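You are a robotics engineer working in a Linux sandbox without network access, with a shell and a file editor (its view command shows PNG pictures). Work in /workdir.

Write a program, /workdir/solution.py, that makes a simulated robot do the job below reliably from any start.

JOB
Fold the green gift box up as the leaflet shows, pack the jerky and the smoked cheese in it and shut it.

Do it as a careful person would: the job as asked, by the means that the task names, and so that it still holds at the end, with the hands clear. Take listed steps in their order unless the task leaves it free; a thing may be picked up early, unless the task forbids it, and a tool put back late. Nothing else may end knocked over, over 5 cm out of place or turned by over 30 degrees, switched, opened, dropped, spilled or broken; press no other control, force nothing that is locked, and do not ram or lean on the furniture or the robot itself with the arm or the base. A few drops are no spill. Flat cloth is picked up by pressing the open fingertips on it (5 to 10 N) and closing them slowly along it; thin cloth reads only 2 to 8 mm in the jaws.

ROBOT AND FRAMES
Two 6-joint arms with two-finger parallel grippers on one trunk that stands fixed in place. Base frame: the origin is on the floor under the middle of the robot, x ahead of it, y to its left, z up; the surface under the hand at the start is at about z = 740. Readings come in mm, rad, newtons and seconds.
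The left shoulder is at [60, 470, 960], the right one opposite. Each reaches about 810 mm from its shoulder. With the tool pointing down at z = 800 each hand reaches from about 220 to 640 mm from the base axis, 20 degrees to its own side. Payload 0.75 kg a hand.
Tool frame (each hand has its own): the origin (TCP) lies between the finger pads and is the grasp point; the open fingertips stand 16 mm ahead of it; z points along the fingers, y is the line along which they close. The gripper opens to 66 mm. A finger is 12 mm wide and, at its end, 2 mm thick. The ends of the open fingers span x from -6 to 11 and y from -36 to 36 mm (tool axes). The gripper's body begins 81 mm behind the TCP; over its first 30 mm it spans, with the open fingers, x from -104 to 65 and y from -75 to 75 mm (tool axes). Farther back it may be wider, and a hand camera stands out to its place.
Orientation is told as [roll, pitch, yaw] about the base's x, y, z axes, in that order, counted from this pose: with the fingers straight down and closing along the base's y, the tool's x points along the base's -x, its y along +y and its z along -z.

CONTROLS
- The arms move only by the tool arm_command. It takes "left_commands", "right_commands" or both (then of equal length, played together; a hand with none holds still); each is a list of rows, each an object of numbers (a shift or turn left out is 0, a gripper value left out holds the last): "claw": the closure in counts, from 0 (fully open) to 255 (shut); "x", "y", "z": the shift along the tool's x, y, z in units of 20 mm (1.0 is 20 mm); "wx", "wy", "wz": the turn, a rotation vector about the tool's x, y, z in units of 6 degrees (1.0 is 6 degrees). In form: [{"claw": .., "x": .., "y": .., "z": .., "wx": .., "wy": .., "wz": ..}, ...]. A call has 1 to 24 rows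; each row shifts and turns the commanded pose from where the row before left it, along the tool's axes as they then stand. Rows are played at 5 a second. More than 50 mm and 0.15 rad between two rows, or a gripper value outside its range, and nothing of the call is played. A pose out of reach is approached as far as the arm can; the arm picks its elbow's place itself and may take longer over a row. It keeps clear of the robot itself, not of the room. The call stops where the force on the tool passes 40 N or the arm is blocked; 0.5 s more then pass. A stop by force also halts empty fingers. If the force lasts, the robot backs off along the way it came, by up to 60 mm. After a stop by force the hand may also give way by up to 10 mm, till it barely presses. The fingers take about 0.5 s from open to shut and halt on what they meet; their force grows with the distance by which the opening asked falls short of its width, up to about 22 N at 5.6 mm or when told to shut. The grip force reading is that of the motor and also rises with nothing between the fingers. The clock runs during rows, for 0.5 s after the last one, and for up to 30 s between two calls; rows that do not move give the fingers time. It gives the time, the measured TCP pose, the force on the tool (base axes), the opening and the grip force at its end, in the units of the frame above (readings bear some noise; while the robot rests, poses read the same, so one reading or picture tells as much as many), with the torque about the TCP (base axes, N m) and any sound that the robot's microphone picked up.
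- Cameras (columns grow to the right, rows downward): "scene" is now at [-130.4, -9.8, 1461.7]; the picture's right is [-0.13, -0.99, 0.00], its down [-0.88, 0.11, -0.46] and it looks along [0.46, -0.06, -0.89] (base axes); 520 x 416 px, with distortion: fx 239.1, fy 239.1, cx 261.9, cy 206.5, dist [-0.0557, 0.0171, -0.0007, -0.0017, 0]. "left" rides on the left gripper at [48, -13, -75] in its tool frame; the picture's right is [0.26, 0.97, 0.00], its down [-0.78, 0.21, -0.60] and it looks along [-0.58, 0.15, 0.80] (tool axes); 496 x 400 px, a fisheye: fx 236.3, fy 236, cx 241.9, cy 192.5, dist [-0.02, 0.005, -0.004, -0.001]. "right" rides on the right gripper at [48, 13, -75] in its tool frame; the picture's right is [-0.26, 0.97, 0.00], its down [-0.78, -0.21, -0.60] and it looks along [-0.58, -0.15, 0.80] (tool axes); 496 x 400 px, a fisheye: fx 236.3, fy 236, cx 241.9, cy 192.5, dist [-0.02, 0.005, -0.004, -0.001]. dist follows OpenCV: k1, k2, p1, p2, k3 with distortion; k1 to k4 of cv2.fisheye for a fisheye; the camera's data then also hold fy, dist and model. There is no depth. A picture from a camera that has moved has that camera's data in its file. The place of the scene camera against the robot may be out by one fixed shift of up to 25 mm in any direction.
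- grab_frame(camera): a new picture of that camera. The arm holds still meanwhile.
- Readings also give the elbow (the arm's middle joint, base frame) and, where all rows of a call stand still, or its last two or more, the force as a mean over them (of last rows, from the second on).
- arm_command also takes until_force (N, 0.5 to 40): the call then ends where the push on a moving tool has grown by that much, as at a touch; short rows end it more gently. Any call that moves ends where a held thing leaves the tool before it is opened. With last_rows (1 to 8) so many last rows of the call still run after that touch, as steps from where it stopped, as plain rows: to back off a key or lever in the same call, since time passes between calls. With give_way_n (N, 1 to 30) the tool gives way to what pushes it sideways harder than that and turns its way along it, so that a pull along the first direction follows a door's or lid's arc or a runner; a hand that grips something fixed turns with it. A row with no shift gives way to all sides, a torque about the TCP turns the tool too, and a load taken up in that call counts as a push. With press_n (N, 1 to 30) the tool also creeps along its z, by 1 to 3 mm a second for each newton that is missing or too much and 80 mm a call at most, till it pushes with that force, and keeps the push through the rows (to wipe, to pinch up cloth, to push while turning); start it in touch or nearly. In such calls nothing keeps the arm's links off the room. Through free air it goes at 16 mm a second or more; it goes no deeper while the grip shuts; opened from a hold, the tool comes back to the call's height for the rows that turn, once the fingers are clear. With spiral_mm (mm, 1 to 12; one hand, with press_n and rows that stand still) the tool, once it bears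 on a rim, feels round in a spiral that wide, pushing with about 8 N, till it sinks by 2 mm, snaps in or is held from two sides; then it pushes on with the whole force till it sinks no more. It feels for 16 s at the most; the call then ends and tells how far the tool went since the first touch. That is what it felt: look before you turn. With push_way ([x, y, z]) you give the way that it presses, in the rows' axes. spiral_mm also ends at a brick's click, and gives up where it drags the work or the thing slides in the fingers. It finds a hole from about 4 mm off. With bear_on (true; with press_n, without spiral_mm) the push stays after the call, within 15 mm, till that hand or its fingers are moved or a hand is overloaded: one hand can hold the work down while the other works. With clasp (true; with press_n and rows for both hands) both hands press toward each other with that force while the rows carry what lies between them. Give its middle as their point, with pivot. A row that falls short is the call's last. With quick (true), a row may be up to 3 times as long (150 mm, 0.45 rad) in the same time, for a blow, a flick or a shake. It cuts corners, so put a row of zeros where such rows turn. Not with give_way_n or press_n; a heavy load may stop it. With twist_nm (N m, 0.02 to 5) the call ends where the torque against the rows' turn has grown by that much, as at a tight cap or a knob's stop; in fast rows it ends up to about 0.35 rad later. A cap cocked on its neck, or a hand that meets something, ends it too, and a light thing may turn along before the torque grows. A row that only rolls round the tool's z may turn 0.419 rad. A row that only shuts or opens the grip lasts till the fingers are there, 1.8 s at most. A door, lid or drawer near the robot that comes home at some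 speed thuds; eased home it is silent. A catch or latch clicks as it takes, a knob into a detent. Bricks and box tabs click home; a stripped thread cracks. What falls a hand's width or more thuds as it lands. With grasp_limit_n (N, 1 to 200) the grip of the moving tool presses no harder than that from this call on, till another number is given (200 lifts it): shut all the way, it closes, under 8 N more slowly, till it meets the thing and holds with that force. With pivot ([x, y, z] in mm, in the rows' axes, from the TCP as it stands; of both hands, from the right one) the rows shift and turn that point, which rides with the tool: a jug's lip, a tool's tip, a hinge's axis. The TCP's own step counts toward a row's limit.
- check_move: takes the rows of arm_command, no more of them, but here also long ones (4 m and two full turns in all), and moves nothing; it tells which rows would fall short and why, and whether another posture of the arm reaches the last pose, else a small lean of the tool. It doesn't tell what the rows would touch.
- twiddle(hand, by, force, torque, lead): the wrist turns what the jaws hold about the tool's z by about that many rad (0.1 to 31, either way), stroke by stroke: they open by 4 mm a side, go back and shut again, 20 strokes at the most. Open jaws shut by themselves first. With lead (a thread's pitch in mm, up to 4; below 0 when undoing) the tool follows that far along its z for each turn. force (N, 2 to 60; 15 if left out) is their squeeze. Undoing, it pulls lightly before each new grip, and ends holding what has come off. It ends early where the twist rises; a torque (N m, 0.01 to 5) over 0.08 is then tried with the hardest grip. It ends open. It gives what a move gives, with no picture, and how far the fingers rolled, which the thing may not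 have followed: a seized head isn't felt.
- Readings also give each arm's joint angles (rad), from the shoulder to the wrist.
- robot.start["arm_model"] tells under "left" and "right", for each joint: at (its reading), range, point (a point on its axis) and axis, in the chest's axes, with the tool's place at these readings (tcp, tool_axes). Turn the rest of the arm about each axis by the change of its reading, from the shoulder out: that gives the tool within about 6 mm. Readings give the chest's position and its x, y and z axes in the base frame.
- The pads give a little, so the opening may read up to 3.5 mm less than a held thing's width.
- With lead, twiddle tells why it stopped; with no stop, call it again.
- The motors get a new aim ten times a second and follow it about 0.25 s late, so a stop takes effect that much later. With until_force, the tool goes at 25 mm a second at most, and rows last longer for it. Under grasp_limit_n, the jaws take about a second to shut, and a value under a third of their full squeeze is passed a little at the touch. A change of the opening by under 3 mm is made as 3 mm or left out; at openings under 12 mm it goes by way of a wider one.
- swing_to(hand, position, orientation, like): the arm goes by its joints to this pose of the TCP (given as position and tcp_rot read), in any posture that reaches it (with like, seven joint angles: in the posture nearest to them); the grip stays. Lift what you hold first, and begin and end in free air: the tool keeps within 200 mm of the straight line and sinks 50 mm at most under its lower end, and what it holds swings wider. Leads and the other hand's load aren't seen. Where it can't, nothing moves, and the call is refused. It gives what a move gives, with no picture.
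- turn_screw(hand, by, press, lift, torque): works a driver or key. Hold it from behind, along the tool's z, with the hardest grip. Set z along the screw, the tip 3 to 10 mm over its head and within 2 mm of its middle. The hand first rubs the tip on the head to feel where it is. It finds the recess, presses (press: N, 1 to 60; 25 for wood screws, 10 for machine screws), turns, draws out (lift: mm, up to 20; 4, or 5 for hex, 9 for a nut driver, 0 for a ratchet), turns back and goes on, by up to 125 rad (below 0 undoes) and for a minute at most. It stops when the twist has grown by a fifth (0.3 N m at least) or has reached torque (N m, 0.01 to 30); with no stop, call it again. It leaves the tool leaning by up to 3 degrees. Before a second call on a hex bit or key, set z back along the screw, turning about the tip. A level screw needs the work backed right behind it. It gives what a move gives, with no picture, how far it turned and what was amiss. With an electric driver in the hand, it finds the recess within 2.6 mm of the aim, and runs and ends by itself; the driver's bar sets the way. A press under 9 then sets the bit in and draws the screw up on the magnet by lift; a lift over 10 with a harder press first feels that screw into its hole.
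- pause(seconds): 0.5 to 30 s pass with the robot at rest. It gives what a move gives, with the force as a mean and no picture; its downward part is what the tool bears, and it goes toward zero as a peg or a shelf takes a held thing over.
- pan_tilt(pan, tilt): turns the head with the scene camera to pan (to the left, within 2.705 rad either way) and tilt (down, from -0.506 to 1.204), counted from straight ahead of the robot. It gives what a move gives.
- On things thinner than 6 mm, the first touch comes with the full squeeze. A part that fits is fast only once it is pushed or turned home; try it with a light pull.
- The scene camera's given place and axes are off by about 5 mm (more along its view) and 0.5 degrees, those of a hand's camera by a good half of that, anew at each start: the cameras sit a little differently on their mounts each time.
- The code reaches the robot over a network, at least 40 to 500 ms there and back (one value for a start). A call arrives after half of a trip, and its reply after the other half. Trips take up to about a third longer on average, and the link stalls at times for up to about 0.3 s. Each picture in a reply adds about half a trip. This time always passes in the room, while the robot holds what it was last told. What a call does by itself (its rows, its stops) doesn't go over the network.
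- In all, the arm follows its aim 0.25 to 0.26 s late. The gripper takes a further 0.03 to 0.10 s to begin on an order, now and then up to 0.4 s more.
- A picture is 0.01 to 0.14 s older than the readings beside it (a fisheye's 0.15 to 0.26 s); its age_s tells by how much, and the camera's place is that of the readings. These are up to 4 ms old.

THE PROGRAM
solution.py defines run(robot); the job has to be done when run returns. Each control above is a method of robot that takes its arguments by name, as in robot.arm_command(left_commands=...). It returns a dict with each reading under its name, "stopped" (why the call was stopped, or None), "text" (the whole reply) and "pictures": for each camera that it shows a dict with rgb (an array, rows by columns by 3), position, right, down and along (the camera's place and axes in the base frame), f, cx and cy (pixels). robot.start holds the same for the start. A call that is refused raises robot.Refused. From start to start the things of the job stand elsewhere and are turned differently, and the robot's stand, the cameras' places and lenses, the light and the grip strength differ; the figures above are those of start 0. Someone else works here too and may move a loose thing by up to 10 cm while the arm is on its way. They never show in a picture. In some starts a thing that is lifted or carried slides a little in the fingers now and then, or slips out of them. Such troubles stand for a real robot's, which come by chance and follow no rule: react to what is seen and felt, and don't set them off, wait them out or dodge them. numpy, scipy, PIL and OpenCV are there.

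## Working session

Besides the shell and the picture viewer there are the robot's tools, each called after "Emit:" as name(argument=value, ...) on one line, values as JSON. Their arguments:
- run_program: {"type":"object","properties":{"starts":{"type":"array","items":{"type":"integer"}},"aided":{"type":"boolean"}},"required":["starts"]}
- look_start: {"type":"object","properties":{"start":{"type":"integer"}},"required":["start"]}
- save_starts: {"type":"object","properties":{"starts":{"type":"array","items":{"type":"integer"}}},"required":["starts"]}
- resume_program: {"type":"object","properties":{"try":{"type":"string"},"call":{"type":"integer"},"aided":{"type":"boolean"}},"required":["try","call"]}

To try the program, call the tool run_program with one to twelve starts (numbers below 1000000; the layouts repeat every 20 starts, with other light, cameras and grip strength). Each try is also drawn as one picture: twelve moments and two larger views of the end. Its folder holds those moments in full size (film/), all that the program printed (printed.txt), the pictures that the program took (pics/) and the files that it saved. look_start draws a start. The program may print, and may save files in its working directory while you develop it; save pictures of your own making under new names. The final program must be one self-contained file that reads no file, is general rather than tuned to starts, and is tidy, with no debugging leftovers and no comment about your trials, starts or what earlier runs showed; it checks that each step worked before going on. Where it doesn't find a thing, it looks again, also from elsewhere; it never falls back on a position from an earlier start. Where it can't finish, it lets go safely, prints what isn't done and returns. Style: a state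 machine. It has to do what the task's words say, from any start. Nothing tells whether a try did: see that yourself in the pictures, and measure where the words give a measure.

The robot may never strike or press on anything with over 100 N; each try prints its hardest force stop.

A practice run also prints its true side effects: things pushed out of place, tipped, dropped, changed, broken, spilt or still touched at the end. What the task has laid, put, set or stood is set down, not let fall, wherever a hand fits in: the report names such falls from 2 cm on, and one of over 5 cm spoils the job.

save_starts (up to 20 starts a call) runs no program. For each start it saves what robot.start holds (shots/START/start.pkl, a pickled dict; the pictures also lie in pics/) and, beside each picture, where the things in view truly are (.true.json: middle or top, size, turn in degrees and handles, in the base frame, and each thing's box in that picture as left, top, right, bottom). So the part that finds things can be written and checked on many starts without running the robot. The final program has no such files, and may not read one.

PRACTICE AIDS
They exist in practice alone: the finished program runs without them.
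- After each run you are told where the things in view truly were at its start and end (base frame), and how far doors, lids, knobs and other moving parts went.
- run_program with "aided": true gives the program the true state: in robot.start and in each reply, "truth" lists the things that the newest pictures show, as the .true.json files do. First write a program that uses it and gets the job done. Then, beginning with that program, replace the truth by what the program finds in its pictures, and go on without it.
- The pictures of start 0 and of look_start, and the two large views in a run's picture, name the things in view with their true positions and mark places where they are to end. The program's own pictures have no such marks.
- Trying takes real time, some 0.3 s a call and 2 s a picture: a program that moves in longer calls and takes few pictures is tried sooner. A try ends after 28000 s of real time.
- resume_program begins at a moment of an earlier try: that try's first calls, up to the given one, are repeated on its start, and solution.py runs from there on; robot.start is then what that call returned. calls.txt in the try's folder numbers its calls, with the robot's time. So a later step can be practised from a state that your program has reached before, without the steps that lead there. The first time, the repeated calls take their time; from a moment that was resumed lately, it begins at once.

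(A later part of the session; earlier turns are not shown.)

```bash
cd /workdir; cat dev/lib2.py; cat runs/044_start0/solution.py
```

```text
from lib1 import *
rad=np.radians
def lean(az,deg,y):
    """fingers down, the wrist leaning deg toward azimuth az (deg)"""
    return frame([-np.sin(rad(deg))*np.cos(rad(az)),-np.sin(rad(deg))*np.sin(rad(az)),-np.cos(rad(deg))],y)
def rot(axis,deg): return Rot.from_rotvec(unit(axis)*rad(deg)).as_matrix()
U,V,Z=np.eye(3)
class B2(Bot):
    def path(s,a,pts,step=30,astep=0.1):
        cur=a.goal(); P=[]; f0=a.push; c0=a.claw
        for p,R,*f in pts:
            nx=s.W(p,R); Q=line(cur,nx,step,astep); cur=nx
            f1=s.Rb@np.array(f[0],float) if f and f[0] is not None else np.zeros(3)
            c1=f[1] if len(f)>1 else c0
            Q+=[Q[-1]]*int(max(0,np.ceil(np.linalg.norm(f1-f0)/4)-len(Q)))
            P+=[(p,R,f0+(f1-f0)*(i+1)/len(Q),c0+(c1-c0)*(i+1)/len(Q)) for i,(p,R) in enumerate(Q)]; f0=f1; c0=c1
        return P
    def go(s,a,pts,step=30,claw=None,wait=1,astep=0.1,**kw):
        if claw is not None: a.claw=claw
        r=s.play({a:s.path(a,pts,step,astep)},wait,**kw); s.flog(a); return r
    def both(s,l,r,step=30,wait=1,**kw):
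        r=s.play({s.L:s.path(s.L,l,step),s.R:s.path(s.R,r,step)},wait,**kw); s.flog(s.L); s.flog(s.R); return r
    def flog(s,a):
        if not a.push.any() and s.B(a.tip()[0])[2]>12:
            with open('flog.txt','a') as f: print(a.name,*a.dir.round(2),*((a.k.ik(*a.cmd,a.q)[0]-a.q)*1000).round(1),*a.q.round(3),file=f)
    def here(s,a): p,R=a.goal(); return s.B(p),s.Rb.T@R
    def ang(s,k): return s.T['green gift box '+{v:k for k,v in SHORT.items()}[k]]['now']
    def press(s,a,p,R,f,claw=None):
        p=np.array(p,float); a.frozen=False
        if s.here(a)[0][2]>p[2]+15: s.go(a,[(p+[0,0,14],R)],claw=claw,step=25,wait=0)
        s.go(a,[(p,R)],step=5,wait=0); a.frozen=True; a.dir=a.dir*0.3
        s.go(a,[(p,R,[0,0,-f])])
    def lift(s,a,h,claw=None):
        p,R=s.here(a); s.go(a,[(p,R)],wait=0); a.frozen=False; s.go(a,[(p+[0,0,h],R)],claw=claw,wait=0)
    def drag(s,c,yaw,f=10):
        L,R=s.L,s.R; pl=np.array([0,200,3.]); pr=np.array([0,-110,3.])
        Ol=s.Rb.T@frame(-Z,U); Or=s.Rb.T@lean(-110,25,-U)
        s.both([(pl+[0,0,60],Ol,None,255),(pl+[0,0,14],Ol)],[(pr+[0,0,60],Or,None,255),(pr+[0,0,14],Or)],step=40)
        s.both([(pl,Ol),(pl,Ol,-f*Z)],[(pr,Or),(pr,Or,-f*Z)],step=5); s.show('press',L,R)
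        tl,tr=s.B(L.tip()[0]),s.B(R.tip()[0]); Wl,Wr=s.Rb@Ol,s.Rb@Or
        y0=np.degrees(np.arctan2(s.Rb[1,0],s.Rb[0,0])); c0=s.c.copy(); c=np.r_[c,740.]
        n=int(max(np.linalg.norm(c-c0),abs(rad(yaw-y0))*200)/12)+1; P={L:[],R:[]}
        for t in np.arange(1,n+1)/n:
            for a,p,O in((L,tl,Wl),(R,tr,Wr)):
                w=c0+(c-c0)*t+rot(Z,y0+(yaw-y0)*t)@p; d=w-(P[a][-1][0] if P[a] else a.goal()[0]); d[2]=0
                P[a].append((w,O,-f*Z+0.45*f*unit(d)))
        s.play(P); s.setbox(c,yaw); s.show('drag',L,R)
        s.both([(*s.here(L),-f*Z)],[(*s.here(R),-f*Z)],wait=0)
        s.both([s.here(L),(s.here(L)[0]+60*Z,s.here(L)[1])],[s.here(R),(s.here(R)[0]+60*Z,s.here(R)[1])]); s.show('up',L,R)
    def stroke(s,a,H,o,Lp,sg,a0,top,P=20,d=7,tag=''):
        """H hinge point, o outward, sg: tool y = sg*o. inner fingertip stays pressed d inside the hinge"""
        def S(phi,g):
            t=rad(phi); y=np.cos(t)*o+np.sin(t)*Z; O=frame(np.sin(t)*o-np.cos(t)*Z,sg*y)
            return (*s.W(H-d*o+3*Z+g/2*y,O),-P*Z)
        edge=lambda al: np.array([Lp*np.cos(rad(al))+d,Lp*np.sin(rad(al))-1.5])
        h0=edge(a0)@[np.sin(rad(2)),np.cos(rad(2))]
        def geo(al):
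            e=edge(al); g=np.sqrt(e@e-h0*h0); return np.degrees(np.arctan2(e[1],e[0])-np.arctan2(h0,g)),g
        tab=np.array([geo(x) for x in np.arange(a0,110,1.)]); G=lambda p: np.interp(p,tab[:,0],tab[:,1])
        if not getattr(a,'frozen',False):
            p,O,_=S(-2,66); s.press(a,s.B(p),s.Rb.T@O,P,claw=0); s.show('press',a)
        a.claw=255; s.play({a:[S(-2,g) for g in np.linspace(66,G(-2),4)[1:]]},wait=2,grasp_limit_n=10); s.show('close',a)
        s.play({a:[S(p,G(p)) for p in np.linspace(-2,top,int(top/4)+2)[1:]]},wait=3); s.show('roll',a)
        a.claw=0; s.play({a:[(*a.goal(),-f*Z) for f in (12,4)]},wait=0); a.frozen=False
        s.play({a:[(S(p,66)[0]+min(8,4+4*i)*Z,S(p,66)[1],0*Z) for i,p in enumerate(np.linspace(top,-2,int(top/6)+2))]},wait=0); s.show('open',a)
    def sweep(s,a,H,o,Lp,sg,a0,hold=3):
        O=frame(-Z,sg*o)
        def P(al):
            t=rad(al); n=-np.sin(t)*o+np.cos(t)*Z; f=np.interp(al,[a0,a0+10,90,135],[1,3,3,5])
            if al<=90: p=(Lp*np.cos(t)+1.5)*o+max(3,Lp*np.sin(t)-16)*Z; F=-f*o
            else: p=(Lp-16)*(np.cos(t)*o+np.sin(t)*Z)+1.5*Z-1.5*n; F=f*n
            return (H+p-33*o,O,F)
        a.frozen=False
        s.go(a,[P(x) for x in np.linspace(a0,90,8)],step=10); s.show('sweep',a)
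        s.go(a,[P(x) for x in np.linspace(100,140,5)],step=10); s.call('pause',seconds=hold); s.show('sweep',a)
        s.go(a,[P(x)[:2] for x in (120,100,80)]+[(H+(Lp*.45-33)*o+(Lp+15)*Z,O)],step=15); s.show('back',a)
    def carry(s,a,p,O,c,yaw):
        p=np.array(p,float)
        s.travel(a,p+50*Z,O,0); s.go(a,[(p,O)]); a.claw=255; s.play({a:[a.goal()]*4},grasp_limit_n=15); s.show('pinch',a)
        s.go(a,[(p+3*Z,O)],wait=0); s.setbox(c,yaw); s.go(a,[(p+3*Z,O),(p,O)],step=15); s.show('carry',a)
        a.claw=0; s.play({a:[a.goal()]*2}); s.go(a,[(p+50*Z,O)]); s.show('off',a)
    def ear(s,a,su,sv,hold=3):
        H=np.array([su*86.5,sv*78.3,28])
        def P(al,dz=0,du=0):
            e=np.cos(rad(al))*sv*V-np.sin(rad(al))*su*U; x=su*e
            return (H+32*e+dz*Z+du*su*U,frame(-Z,np.cross(-Z,x)))
        s.travel(a,*P(0,50,5),100); s.go(a,[P(0,0,5)]); s.show('ear',a)
        a.claw=255; s.play({a:s.path(a,[P(0)])*4},grasp_limit_n=15); s.show('pinch',a)
        s.go(a,[P(x) for x in range(8,137,8)],astep=.142); s.call('pause',seconds=hold); s.show('turn',a)
        s.go(a,[P(x) for x in range(128,79,-8)],astep=.142,wait=0); a.claw=100; s.play({a:[a.goal()]*2}); s.go(a,[P(80,50)]); s.show('off',a)
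    def solve(s,a,p,R):
        best=None
        for roll in (0,-2,2):
            d=p-a.k.pt[0]; q0=a.k.at.copy(); p0=a.k.p-a.k.pt[0]
            q0[0]+=(np.arctan2(d[1],d[0])-np.arctan2(p0[1],p0[0]))*a.k.ax[0][2]; q0[1:]=[0.3,1.3,0,1.5,roll]
            q0[1:3]=a.k.at[1:3]; q0[4]=a.k.at[4]
            q,e=a.k.ik(p-16*R[:,2]-a.shift,R,q0,100); c=e*10+abs(q[3])
            if best is None or c<best[0]: best=(c,q-a.dq,e)
        return best[1:]
    def tpath(s,a,p,R,claw=None):
        p,R=s.W(p,R); q1,e=s.solve(a,p,R); p0,R0_=a.goal()
        if e>1: print('NOIK',p,e)
        T=np.linspace(0,1,41); Rs=[a.tip(a.qd+(q1-a.qd)*t)[1] for t in T]
        ang=max(np.linalg.norm(Rot.from_matrix(A.T@B_).as_rotvec()) for A,B_ in zip(Rs,Rs[1:]))*40
        n=int(max(ang/0.125,np.linalg.norm(p-p0)/40))+1
        return [(p0+(p-p0)*t,a.tip(a.qd+(q1-a.qd)*t)[1],np.zeros(3),a.claw if claw is None else claw) for t in np.arange(1,n+1)/n]
    def travel(s,a,p,R,claw=None,wait=1):
        r=s.play({a:s.tpath(a,p,R,claw)},wait); s.flog(a); return r
    def chain(s,F,T,I,r,off=1.5):
        """point on the outer face of the inner wall, r from its hinge"""
        d=lambda a: -np.cos(rad(a))*V+np.sin(rad(a))*Z
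        return -81.6*V+1.5*Z+53.1*d(F)+6.6*d(F+T)+r*d(F+T+I)+off*d(F+T+I-90)
    def raise_front(s,a,u,hold=2):
        O=lean(-90,14,V); y=O[:,1]; W=lambda v,z,f=0: (np.array([u,v,z])+33*y,O,f*V)
        s.travel(a,*W(-212,55)[:2],0); s.go(a,[W(-205,14),W(-202,1)],step=10); s.show('pre',a)
        s.go(a,[W(-190,2,2),W(-187,14,3),W(-181,30,2)],step=6); s.show('raise',a)
        O=lean(-90,28,V); y=O[:,1]
        s.go(a,[W(-160,52,1.5),W(-130,66,1.5),W(-96,68,2)],step=12); s.call('pause',seconds=hold); s.show('raise',a)
        s.go(a,[W(-140,62),W(-190,60)],step=20); s.show('off',a)
    def rollover(s,a,u,pitch=0,r=38):
        K=np.array([(22,8,8,32),(38,13,13,34),(54,18,18,36),(62,30,30,38),(76,37,37,42),(86,45,47,30),(87,58,60,22),(88,72,74,14),(89,84,84,6),(90,88,88,0)],float)
        P=[]
        for t in np.arange(0,len(K)-0.99,1/3):
            F,T,I,ln=[np.interp(t,range(len(K)),c) for c in K.T]; O=lean(-90,ln,V); y=O[:,1]; O=rot(y,-pitch)@O
            A=s.chain(F,T,I,r); n=-np.sin(rad(F))*V-np.cos(rad(F))*Z
            g=(1.5-(A+81.6*V-1.5*Z)@n)/(-y@n); g=np.interp(t,[1,2.5,3.3,4],[0,45,52,g]) if t<4 else g
            P.append((u*U+A-g/2*y,O,np.interp(t,[0,1,4,5],[0,1.5,1.5,0])*V,255*(1-g/66)))
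        s.travel(a,P[0][0]+[0,-25,10],P[0][1],255); s.go(a,P[:1]); s.show('pre',a)
        for i in range(1,len(P),3):
            s.go(a,P[i:i+3],step=12); s.show('over',a)
            if i in(13,19): s.look('left')
        a.claw=255; s.play({a:[a.goal()]*4},grasp_limit_n=200); s.show('squeeze',a); s.look('left')
        a.claw=100; s.play({a:[a.goal()]*3}); s.show('open',a); s.lift(a,60); s.show('off',a)
    def plough(s,a,u,hold=3,ln=42,g=32):
        O=lean(-90,ln,V); H=np.array([u,-141.3,0])+g/2*O[:,1]
        def P(al,r=39):
            t=rad(al); n=np.sin(t)*V+np.cos(t)*Z; f=np.interp(al,[0,20,90,135],[1,2,3,4]); h=3.3*(V+np.cos(t)*-V+np.sin(t)*Z)
            Q=lean(-90,np.interp(al,[60,130],[ln,54]),V)
            return (H+g/2*(Q[:,1]-O[:,1])+h+r*(-np.cos(t)*V+np.sin(t)*Z)+1.5*Z-1.5*n*min(1,al/20),Q,f*n)
        s.travel(a,H+[0,-66,50],O,255*(1-g/66)); s.go(a,[(H+[0,-64,14],O),(H+[0,-61,1.5],O)],step=10); s.show('pre',a)
        s.go(a,[P(0,42)],step=6); s.show('plough',a)
        s.go(a,[P(x) for x in np.linspace(15,90,6)],step=10); s.show('plough',a)
        s.go(a,[P(x) for x in np.linspace(100,145,4)],step=10); s.call('pause',seconds=hold); s.show('plough',a)
        s.go(a,[P(x)[:2] for x in (120,90,60)]+[(H+[0,-50,40],O)],step=15); s.show('back',a)
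    def hoist(s,a,u):
        def P(F,d,back=0): O=lean(-90,90-d,V); return (u*U+s.chain(F,0,d-F,18,0)-back*O[:,2],O)
        s.travel(a,*P(0,80,50),80); s.go(a,[P(0,80)]); a.claw=255; s.play({a:[a.goal()]*4},grasp_limit_n=15); s.show('pinch',a)
        s.go(a,[P(F,min(90,80+F)) for F in (10,20,30,40,45)],step=10,wait=5); s.show('hoist',a)
        s.go(a,[P(F,90) for F in (35,22)],step=10,wait=0); a.claw=0; s.play({a:[a.goal()]*3}); s.show('open',a)
    def curl(s,a,u,r=40):
        def C(v,z,ln,g,f=0): O=lean(-90,ln,V); return (np.array([u,v,z])+g/2*O[:,1],O,f*V,255*(1-g/66))
        s.go(a,[C(-165,20,44,66),C(-152,1,44,66)],step=10); s.show('pre',a)
        s.go(a,[C(-138,1,44,66,3)],step=5); s.show('touch',a)
        s.go(a,[C(-137,10,44,66,3),C(-128,14,44,66,2)],step=4); s.show('raise',a)
        s.go(a,[C(-110,30,44,66,2)],step=10); s.show('raise',a)
        s.go(a,[C(-96,42,44,66,2),C(-89,46,44,66,2)],step=10); s.show('raise',a)
        for F,T,I,ln in [(82,40,40,42),(84,52,52,34),(85,63,63,27),(86,73,73,20),(87,82,82,12),(88,87,87,5),(90,90,88,2)]:
            y=lean(-90,ln,V)[:,1]; A=s.chain(F,T,I,r); n=-np.sin(rad(F))*V-np.cos(rad(F))*Z
            g=(1.5-(A+81.6*V-1.5*Z)@n)/(-y@n); o=A-g*y
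            s.go(a,[C(o[1],o[2],ln,g,2)],step=6); s.show('over',a)
        a.claw=255; s.play({a:[a.goal()]*4},grasp_limit_n=200); s.show('squeeze',a); s.look('right')
        a.claw=100; s.play({a:[a.goal()]*3}); s.show('open',a); s.lift(a,70); s.show('off',a)
    def hook(s,a,u,i0=9,hold=3,ln=12,g=40):
        O=lean(-90,ln,V); y=O[:,1]; d=lambda x: -np.cos(rad(x))*V+np.sin(rad(x))*Z
        def P(F,T,I,r,N,A):
            D=F+T+I; p=s.chain(F,T,I,r) if r<50 else s.chain(F,T,I,50.2)+8*O[:,2]
            p[2]=max(p[2],1); return (u*U+p+g/2*y,O,N*d(D+90)+A*d(D))
        p0=P(0,0,i0,50,0,0)[0]
        s.travel(a,p0+[0,-12,50],O,255*(1-g/66)); s.go(a,[(p0+[0,-12,12],O),(p0+[0,-10,0],O)],step=10); s.show('pre',a)
        s.go(a,[P(0,0,i0,50,0,-5)],step=4); s.show('touch',a)
        s.go(a,[P(0,2,20,50,2,-7),P(0,3,32,50,3,-7)],step=5); s.show('hook',a)
        s.go(a,[P(0,3,45,50,3,-6),P(0,3,60,50,3,-4),P(0,3,75,42,3,-3),P(0,3,85,35,4,-2)],step=7); s.show('hook',a)
        s.go(a,[P(20,3,87,35,4,0),P(35,3,88,35,4,0),P(50,3,88,35,4,0)],step=8); s.show('lift',a)
        s.go(a,[P(35,4,103,35,4,0),P(22,5,118,35,4,0),P(13,6,135,35,4,0)],step=8); s.call('pause',seconds=hold); s.show('down',a)
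        s.go(a,[P(20,4,110,35,0,0),P(22,3,80,35,0,0),P(20,3,55,40,0,0)],step=15); s.show('back',a)
    def curl(s,a,u,r=40):
        def C(v,z,ln,g,f=0,pitch=0): O=lean(-90,ln,V); O=rot(O[:,1],-pitch)@O; return (np.array([u,v,z])+g/2*O[:,1],O,f*V,255*(1-g/66))
        s.go(a,[C(-165,30,30,66),C(-155,5,44,66)],step=12); s.show('pre',a)
        s.go(a,[C(-132,8,44,66,1),C(-112,28,45,66,2)],step=10); s.show('raise',a)
        s.go(a,[C(-96,42,46,66,2),C(-87.5,46,46,66,3)],step=10); s.show('raise',a)
        for F,T,I,ln,pt in [(85,3,80,44,0),(85,5,100,36,0),(85,10,120,28,4),(86,30,125,20,8),(87,55,112,12,12),(88,80,95,6,15),(90,90,88,2,15)]:
            y=lean(-90,ln,V)[:,1]; A=s.chain(F,T,I,r); n=-np.sin(rad(F))*V-np.cos(rad(F))*Z
            g=(1.5-(A+81.6*V-1.5*Z)@n)/(-y@n); o=A-g*y
            s.go(a,[C(o[1],o[2],ln,g,2,pt)],step=6); s.show('over',a)
        a.claw=255; s.play({a:[a.goal()]*4},grasp_limit_n=200); s.show('squeeze',a); s.look('right')
        a.claw=100; s.play({a:[a.goal()]*3}); s.show('open',a); s.lift(a,70); s.show('off',a)
    def hook(s,a,u,hold=3,r=22):
        d=lambda x: -np.cos(rad(x))*V+np.sin(rad(x))*Z
        def C(p,ln,g,f=0*Z): O=lean(-90,ln,V); return (u*U+p+g/2*O[:,1],O,f,255*(1-g/66))
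        Q=lambda v,z: v*V+z*Z
        def G(F,D,f=0*Z): return (u*U+s.chain(F,0,D-F,r,0),lean(-90,90-D,V),f)
        s.travel(a,*C(Q(-205,50),44,26)[:2],255*(1-26/66)); s.go(a,[C(Q(-205,14),44,26),C(Q(-202,1),44,26)],step=10); s.show('pre',a)
        s.go(a,[C(Q(-168,1),44,26,V)]+[C(s.chain(F,3,11,r),44,26,2*d(F+100)) for F in(8,20,30)],step=9); s.show('ramp',a)
        s.go(a,[C(s.chain(30,3,11,r),44,g) for g in(14,3,0)],wait=3,grasp_limit_n=200); s.show('pinch',a)
        s.go(a,[G(15,44),G(0,44),G(0,44,-10*Z)],step=10); s.show('down',a)
        s.go(a,[G(0,D,-10*Z) for D in range(52,93,8)],astep=.142); s.show('turn',a)
        s.go(a,[G(F,90,3*d(F+90)) for F in(0,12,25,38,48)],step=12); s.show('hoist',a)
        s.go(a,[G(F,90) for F in(32,15)],step=16,wait=0)
        s.go(a,[C(s.chain(15,0,75,r),0,g) for g in(18,34)]); s.show('open',a)
        s.go(a,[C(s.chain(F,T,I,r),ln,34,6*d(F+I+90)) for F,T,I,ln in((15,3,90,3),(14,4,105,6),(13,5,120,9),(12,6,136,12))],step=8); s.call('pause',seconds=hold); s.show('push',a)
        s.go(a,[C(s.chain(F,3,I,r),12,g) for F,I,g in((18,110,40),(22,80,50),(20,55,66))],step=15); s.show('back',a)
    def sweep(s,a,H,o,Lp,sg,a0,top=152,hold=3):
        O=frame(-Z,sg*o); r=Lp-13
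        def P(al,k=1):
            t=rad(al); n=-np.sin(t)*o+np.cos(t)*Z; f=k*np.interp(al,[a0,a0+10,90,132,150],[1,3,3,5,9])
            if al<=90: p=(Lp*np.cos(t)+1.5)*o+max(3,Lp*np.sin(t)-13)*Z; F=-f*o
            else: p=r*(np.cos(t)*o+np.sin(t)*Z)+1.5*Z-1.5*n; F=f*n
            return (H+p-33*o,O,F)
        def angle():
            p=s.B(a.tip()[0])+33*o-H-1.5*Z; return np.degrees(np.arctan2(p[2],p@o)+np.arcsin(1.5/np.hypot(p[2],p@o))),np.hypot(p[2],p@o)
        a.frozen=False
        s.go(a,[P(x) for x in np.linspace(a0,90,8)],step=10); s.show('sweep',a)
        s.go(a,[P(x) for x in np.linspace(100,top-3,5)],step=10); aim=top-3
        for i in range(3):
            e=top-angle()[0]; s.show('at %.0f r%.0f'%angle(),a)
            if e<1.5: break
            aim+=e; s.go(a,[P(aim)])
        s.call('pause',seconds=hold); s.show('at %.0f r%.0f'%angle(),a)
        s.go(a,[P(x,0) for x in (130,110,90)]+[(H+(Lp*.3-33)*o+(Lp+15)*Z,O)],step=15); s.show('back',a)
    def ear(s,a,su,sv,hold=3,a0=-20,top=152):
        H=np.array([su*86.5,sv*78.3,32])
        def P(al,dz=0):
            e=np.cos(rad(al))*sv*V-np.sin(rad(al))*su*U; x=su*e
            return (H+34*e+dz*Z,frame(-Z,np.cross(-Z,x)))
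        s.travel(a,*P(a0,45),60); s.go(a,[P(a0)]); s.show('ear',a)
        a.claw=255; s.play({a:s.path(a,[P(a0)])*4},grasp_limit_n=15); s.show('pinch',a)
        s.go(a,[P(x) for x in np.linspace(a0,top,int((top-a0)/8)+2)[1:]],astep=.142); s.call('pause',seconds=hold); s.show('turn',a)
        s.go(a,[P(x) for x in np.linspace(top,90,9)[1:]],astep=.142,wait=0); a.claw=100; s.play({a:[a.goal()]*2}); s.go(a,[P(90,45)]); s.show('off',a)
    def C(s,u,v,z,ln,g,f=0*Z,pitch=0):
        O=lean(-90,ln,V); O=rot(O[:,1],-pitch)@O; return (np.array([u,v,z])+g/2*O[:,1],O,f,255*(1-g/66))
    def curl(s,a,u,r=40):
        C=lambda v,z,ln,g,f=0,pt=0: s.C(u,v,z,ln,g,f*V,pt)
        P=[C(-165,30,30,66),C(-155,5,44,66),C(-132,8,44,66,1),C(-112,28,45,66,2),C(-96,42,46,66,2),C(-87.5,46,46,66,3)]
        s.go(a,P,step=10); s.show('raise',a); P=[]
        for F,T,I,ln,pt in [(85,3,80,44,0),(85,5,100,36,0),(85,10,120,28,4),(86,30,125,20,8),(87,50,118,10,10),(88,55,118,2,10)]:
            y=lean(-90,ln,V)[:,1]; A=s.chain(F,T,I,r); n=-np.sin(rad(F))*V-np.cos(rad(F))*Z
            g=(1.5-(A+81.6*V-1.5*Z)@n)/(-y@n); o=A-g*y; P.append(C(o[1],o[2],ln,g,2,pt))
        s.go(a,P,step=6); s.show('over',a)
    def hold(s,a,p,O,f,up=12):
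        p=np.array(p,float)
        if a.push.any(): s.lift(a,up)
        s.go(a,[(p+up*Z,O)],wait=0); s.press(a,p,O,f)
    def ramp(s,a,u,r=22,top=50):
        d=lambda x: -np.cos(rad(x))*V+np.sin(rad(x))*Z
        C=lambda p,f=0*Z,g=30: s.C(u,p[1],p[2],44,g,f)
        Q=lambda v,z: v*V+z*Z
        s.travel(a,*C(Q(-205,50))[:2],255*(1-30/66)); s.go(a,[C(Q(-205,14)),C(Q(-202,1))],step=10); s.show('pre',a)
        s.go(a,[C(Q(-168,1),V)]+[C(s.chain(F,4,22,r),2*d(F+115),40) for F in np.linspace(8,top,4)],step=9,wait=5); s.show('ramp',a)
        s.go(a,[C(s.chain(F,0,14,r+4),g=40) for F in (30,14)],step=15,wait=0); s.go(a,[C(Q(-172,1),g=40)],wait=0); s.show('down',a)
    def plough(s,a,u,r=27,top=100,hold=3):
        d=lambda x: -np.cos(rad(x))*V+np.sin(rad(x))*Z
        def C(T,I,f,g=36):
            p=s.chain(0,T,I,r); return s.C(u,p[1],max(p[2],1),np.interp(T+I,[60,130],[44,52]),g,f*d(T+I+90))
        s.go(a,[C(0,10,1),C(8,30,4)]+[C(T,38,6) for T in np.linspace(20,top,7)],step=7); s.call('pause',seconds=hold); s.show('plough',a)
        s.go(a,[C(80,30,0),C(60,18,0),C(40,12,0,50)],step=15); s.show('back',a)
    def curl(s,a,u,r=36):
        C=lambda v,z,ln,g,f=0,pt=0: s.C(u,v,z,ln,g,f*V,pt)
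        P=[C(-165,14,44,66),C(-152,2,44,66),C(-132,5,44,66,1),C(-112,26,45,66,2),C(-96,40,46,66,2),C(-87,44,46,66,3)]
        s.go(a,P,step=10); s.show('raise',a)
        for F,T,I,ln,pt in [(86,62,22,44,0),(87,75,30,36,0),(88,88,38,28,2),(89,90,55,18,4),(90,88,70,8,6),(90,88,82,2,6)]:
            y=lean(-90,ln,V)[:,1]; A=s.chain(F,T,I,r); n=-np.sin(rad(F))*V-np.cos(rad(F))*Z
            g=(1.5-(A+81.6*V-1.5*Z)@n)/(-y@n); o=A-g*y
            s.go(a,[C(o[1],o[2],ln,g,2,pt)],step=6); s.show('over',a)
    def curl(s,a,u,r=40):
        C=lambda v,z,ln,g,f=0*Z,pt=0: s.C(u,v,z,ln,g,f,pt)
        P=[C(-165,14,44,66),C(-152,2,44,66),C(-132,5,44,66,V),C(-112,26,45,66,2*V),C(-96,40,46,66,2*V),C(-87,44,46,66,3*V)]
        s.go(a,P,step=10); s.show('raise',a); P=[]
        for F,T,I,ln,pt in [(86,62,22,44,0),(87,75,30,36,0),(88,88,38,26,2),(89,90,50,14,4)]:
            y=lean(-90,ln,V)[:,1]; A=s.chain(F,T,I,r); n=-np.sin(rad(F))*V-np.cos(rad(F))*Z
            g=(1.5-(A+81.6*V-1.5*Z)@n)/(-y@n); o=A-g*y
            P.append(C(o[1],o[2],ln,g,2*V-4*Z,pt))
        s.go(a,P,step=6); s.show('over',a)
        for F,T,I,ln in [(90,86,66,9),(90,82,80,5),(90,80,92,2)]:
            y=lean(-90,ln,V)[:,1]; A=s.chain(F,T,I,r); g=(A[1]+83.1)/y[1]; o=A-g*y
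            s.go(a,[C(o[1],o[2],ln,g-3,V,6)],step=6,wait=2); s.show('close',a)
    def Ci(s,u,p,ln,g,f=0*Z,pitch=0):
        """pose with the inner (+v) fingertip at p"""
        O=lean(-90,ln,V); O=rot(O[:,1],-pitch)@O; return (np.array([u,p[1],p[2]])-g/2*O[:,1],O,f,255*(1-g/66))
    def hook(s,a,u,r=22,top=96):
        d=lambda x: -np.cos(rad(x))*V+np.sin(rad(x))*Z
        def C(p,ln,g,f=0*Z): O=lean(-90,ln,V); return (u*U+p+g/2*O[:,1],O,f,255*(1-g/66))
        Q=lambda v,z: v*V+z*Z
        def G(F,D,f=0*Z): return (u*U+s.chain(F,0,D-F,r,0),lean(-90,90-D,V),f)
        s.travel(a,*C(Q(-205,50),44,26)[:2],255*(1-26/66)); s.go(a,[C(Q(-205,14),44,26),C(Q(-202,1),44,26)],step=10); s.show('pre',a)
        s.go(a,[C(Q(-168,1),44,26,V)]+[C(s.chain(F,3,11,r),44,26,2*d(F+100)) for F in(8,20,30)],step=9); s.show('ramp',a)
        s.go(a,[C(s.chain(30,3,11,r),44,g) for g in(14,3,0)],wait=3,grasp_limit_n=200); s.show('pinch',a)
        s.go(a,[G(15,44),G(0,44),G(0,44,-10*Z)],step=10); s.show('down',a)
        s.go(a,[G(0,D,-10*Z) for D in np.linspace(44,top,8)[1:]],astep=.142); s.call('pause',seconds=2); s.show('turn',a)
        s.go(a,[G(0,D,-4*Z) for D in np.linspace(top,56,6)[1:]],astep=.142,wait=0)
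        p,O,_=G(0,56); s.go(a,[(p,O,None,170),(p,O,None,150),(p-42*O[:,2],O,None,150)]); s.show('open',a)
    def curl(s,a,u,r=38):
        d=lambda x: -np.cos(rad(x))*V+np.sin(rad(x))*Z
        def K(F,T,I,ln,g,f,r=r,pt=0):
            A=s.chain(F,T,I,r)
            if g is None:
                y=lean(-90,ln,V)[:,1]; n=-np.sin(rad(F))*V-np.cos(rad(F))*Z; g=(1.5-(A+81.6*V-1.5*Z)@n)/(-y@n)
            return s.Ci(u,A,ln,min(g,66),f*d(F+T+I+90),pt)
        p=s.chain(0,0,50,r)
        s.go(a,[s.Ci(u,p+[0,-40,25],52,6),s.Ci(u,p+[0,-16,-4],52,6)],step=20); s.show('pre',a)
        s.go(a,[K(0,0,55,52,6,1),K(2,3,70,52,14,3),K(8,5,80,52,26,4)],step=6); s.show('touch',a)
        s.go(a,[K(20,6,82,50,40,4),K(35,6,82,48,56,4),K(50,6,82,46,66,4)],step=8); s.show('raise',a)
        s.go(a,[K(65,6,82,44,66,4),K(78,6,84,42,66,4),K(86,8,86,40,None,4)],step=8); s.show('raise',a)
        for F,T,I,ln,pt in [(88,24,88,32,1),(89,40,92,22,3),(90,55,95,12,5),(90,68,98,5,6)]:
            s.go(a,[K(F,T,I,ln,None,4,r+2,pt)],step=6); s.show('over',a)
    def hook(s,a,u,r=22,top=98):
        d=lambda x: -np.cos(rad(x))*V+np.sin(rad(x))*Z
        def C(p,ln,g,f=0*Z): O=lean(-90,ln,V); return (u*U+p+g/2*O[:,1],O,f,255*(1-g/66))
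        Q=lambda v,z: v*V+z*Z
        def G(F,D,f=0*Z): return (u*U+s.chain(F,0,D-F,r,0),lean(-90,90-D,V),f)
        s.travel(a,*C(Q(-205,50),44,26)[:2],255*(1-26/66)); s.go(a,[C(Q(-205,14),44,26),C(Q(-202,1),44,26)],step=10); s.show('pre',a)
        s.go(a,[C(Q(-168,1),44,26,V)]+[C(s.chain(F,3,11,r),44,26,2*d(F+100)) for F in(8,20,30)],step=9); s.show('ramp',a)
        s.go(a,[C(s.chain(30,3,11,r),44,g) for g in(14,3,0)],wait=3,grasp_limit_n=200); s.show('pinch',a)
        s.go(a,[G(15,44),G(0,44),G(0,44,-10*Z)],step=10); s.show('down',a)
        s.go(a,[G(0,D,-10*Z) for D in np.linspace(44,top,8)[1:]],astep=.142); s.call('pause',seconds=2); s.show('turn',a)
        s.go(a,[G(F,92,2*d(F+90)) for F in(0,12,25,38)],step=12); s.show('hoist',a)
        s.go(a,[G(28,82),G(16,70)],step=16,wait=0)
        p,O,_=G(16,70); s.go(a,[(p,O,None,170),(p,O,None,85),(p,O,None,0)]); s.show('open',a)
    def curl(s,a,u,r=38):
        C=lambda v,z,ln,g,f=0*Z,pt=0: s.C(u,v,z,ln,g,f,pt)
        def K(F,T,I,ln,f,r=r,pt=0):
            A=s.chain(F,T,I,r); y=lean(-90,ln,V)[:,1]; n=-np.sin(rad(F))*V-np.cos(rad(F))*Z; g=(1.5-(A+81.6*V-1.5*Z)@n)/(-y@n)
            return s.Ci(u,A,ln,min(g,66),f,pt)
        s.go(a,[C(-168,14,36,66),C(-153,3,44,66),C(-132,7,44,66,V),C(-112,28,46,66,2*V),C(-99,44,51,66,2*V),C(-90,52,56,66,2*V)],step=10); s.show('raise',a)
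        s.go(a,[C(-89.5,52,61,50,2*V)],step=6); s.show('above',a)
        s.go(a,[K(84,3,56,50,2*V),K(85,4,66,42,V-2*Z),K(86,8,80,34,V-4*Z)],step=6); s.show('land',a)
        for F,T,I,ln,pt in [(88,24,88,26,1),(89,40,92,18,3),(90,55,95,10,5),(90,68,98,4,6)]:
            s.go(a,[K(F,T,I,ln,V-5*Z,r+2,pt)],step=6); s.show('over',a)
    def hook(s,a,u,r=22,top=98):
        d=lambda x: -np.cos(rad(x))*V+np.sin(rad(x))*Z
        def C(p,ln,g,f=0*Z): O=lean(-90,ln,V); return (u*U+p+g/2*O[:,1],O,f,255*(1-g/66))
        Q=lambda v,z: v*V+z*Z
        def G(F,D,f=0*Z): return (u*U+s.chain(F,0,D-F,r,0),lean(-90,90-D,V),f)
        s.travel(a,*C(Q(-205,50),44,26)[:2],255*(1-26/66)); s.go(a,[C(Q(-205,14),44,26),C(Q(-202,1),44,26)],step=10); s.show('pre',a)
        s.go(a,[C(Q(-168,1),44,26,V)]+[C(s.chain(F,3,11,r),44,26,2*d(F+100)) for F in(8,20,30)],step=9); s.show('ramp',a)
        s.go(a,[C(s.chain(30,3,11,r),44,g) for g in(14,3,0)],wait=3,grasp_limit_n=200); s.show('pinch',a)
        s.go(a,[G(15,44),G(0,44),G(0,44,-10*Z)],step=10); s.show('down',a)
        s.go(a,[G(0,D,-10*Z) for D in np.linspace(44,top,8)[1:]],astep=.142); s.call('pause',seconds=2); s.show('turn',a); r+=5
        s.go(a,[G(F,96,3*d(F+90)) for F in(0,14,28,42,56,70)],step=12); s.call('pause',seconds=2); s.show('hoist',a)
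        s.go(a,[G(52,92),G(34,88)],step=16,wait=0)
        p,O,_=G(34,88); s.go(a,[(p,O,None,170),(p,O,None,150),(p-40*O[:,2],O,None,150)]); s.show('open',a)
    def curl(s,a,u,r=36):
        Ci=lambda v,z,ln,g,f=0*Z: s.Ci(u,[0,v,z],ln,g,f)
        def K(F,T,I,ln,f,r=r,pt=0):
            A=s.chain(F,T,I,r); y=lean(-90,ln,V)[:,1]; n=-np.sin(rad(F))*V-np.cos(rad(F))*Z; g=(1.5-(A+81.6*V-1.5*Z)@n)/(-y@n)
            return s.Ci(u,A,ln,min(g,66),f,pt)
        s.go(a,[Ci(-160,108,20,30),Ci(-160,80,50,46),Ci(-150,68,55,46)],step=20); s.show('pre',a)
        s.go(a,[Ci(-132,70,55,46),Ci(-105,77,55,46,V)],step=8); s.show('touch',a)
        s.go(a,[K(65,4,74,54,1.5*V-Z),K(76,5,76,46,1.5*V-2*Z),K(85,8,80,35,V-4*Z)],step=7); s.show('land',a)
        for F,T,I,ln,pt in [(88,24,88,26,1),(89,40,92,18,3),(90,55,95,10,5),(90,68,98,4,6)]:
            s.go(a,[K(F,T,I,ln,V-5*Z,r+4,pt)],step=6); s.show('over',a)
    def curl(s,a,u,r=36):
        Ci=lambda v,z,ln,g,f=0*Z: s.Ci(u,[0,v,z],ln,g,f)
        def K(F,T,I,ln,f,r=r,pt=0):
            A=s.chain(F,T,I,r); y=lean(-90,ln,V)[:,1]; n=-np.sin(rad(F))*V-np.cos(rad(F))*Z; g=(1.5-(A+81.6*V-1.5*Z)@n)/(-y@n)
            return s.Ci(u,A,ln,min(g,66),f,pt)
        s.go(a,[Ci(-160,108,20,30),Ci(-160,80,50,46),Ci(-150,68,55,46)],step=20)
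        s.go(a,[Ci(-132,70,55,46),Ci(-105,77,55,46,V),K(65,4,74,54,1.5*V-Z),K(76,5,76,46,1.5*V-2*Z),K(85,8,80,35,V-3*Z)],step=8); s.show('land',a)
        s.go(a,[K(F,T,I,ln,V-5*Z,r+2,pt) for F,T,I,ln,pt in [(88,10,102,26,2),(89,12,120,18,5),(90,26,124,10,8),(90,44,122,4,9)]],step=6); s.show('over',a)
import sys; sys.path.insert(0,'/workdir/dev')
from lib2 import *
def run(robot):
    b=B2(robot,pickle.load(open('/workdir/dev/cal0.pkl','rb'))); L,R=b.L,b.R; b.watch='Ls Rs LFe RFe F T I'.split(); b.rebox()
    b.curl(R,64); b.mark('curled')
    def W(z,g,f=0,pt=9,v=-78.3): C=b.C(64,v-g/2,z,0,g,-f*Z,pt); return C
    b.go(R,[W(20,0,3)],wait=3,grasp_limit_n=200); b.show('squeeze',R)
    b.lift(L,20); b.go(L,[(b.here(L)[0]+[-40,60,70],b.here(L)[1])],wait=0)
    b.setbox(b.c+[0,-70,0],0); b.go(R,[W(20,0,2)],step=15); b.show('carried',R); b.rebox()
    b.go(R,[W(20,14,1,9),W(22,14,1,-8)],wait=1); b.go(R,[W(22,0,0,-8)],wait=4,grasp_limit_n=8); b.show('clamp',R); b.rebox()
    O=lean(180,2,-U); b.travel(L,[-80,20,100],O); b.go(L,[([-78,-75,80],O),([-72,-75.5,70],O)]); b.show('above',L,R); b.mark('above')
    b.go(L,[([-72,-75.5,60],O)],step=4); b.show('touch',L,R); L.frozen=True
    for f,z in((8,59),(14,58),(20,57),(25,56),(30,56)):
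        b.go(L,[([-72,-75.5,z],O,-f*Z)],wait=3); b.show('press',L,R)
    b.mark('pressed')
    b.go(R,[W(22,24,0,-8)],wait=3); b.show('loose',L,R)
    b.lift(L,30); b.show('off',L,R); b.look('left'); b.mark('open')
```

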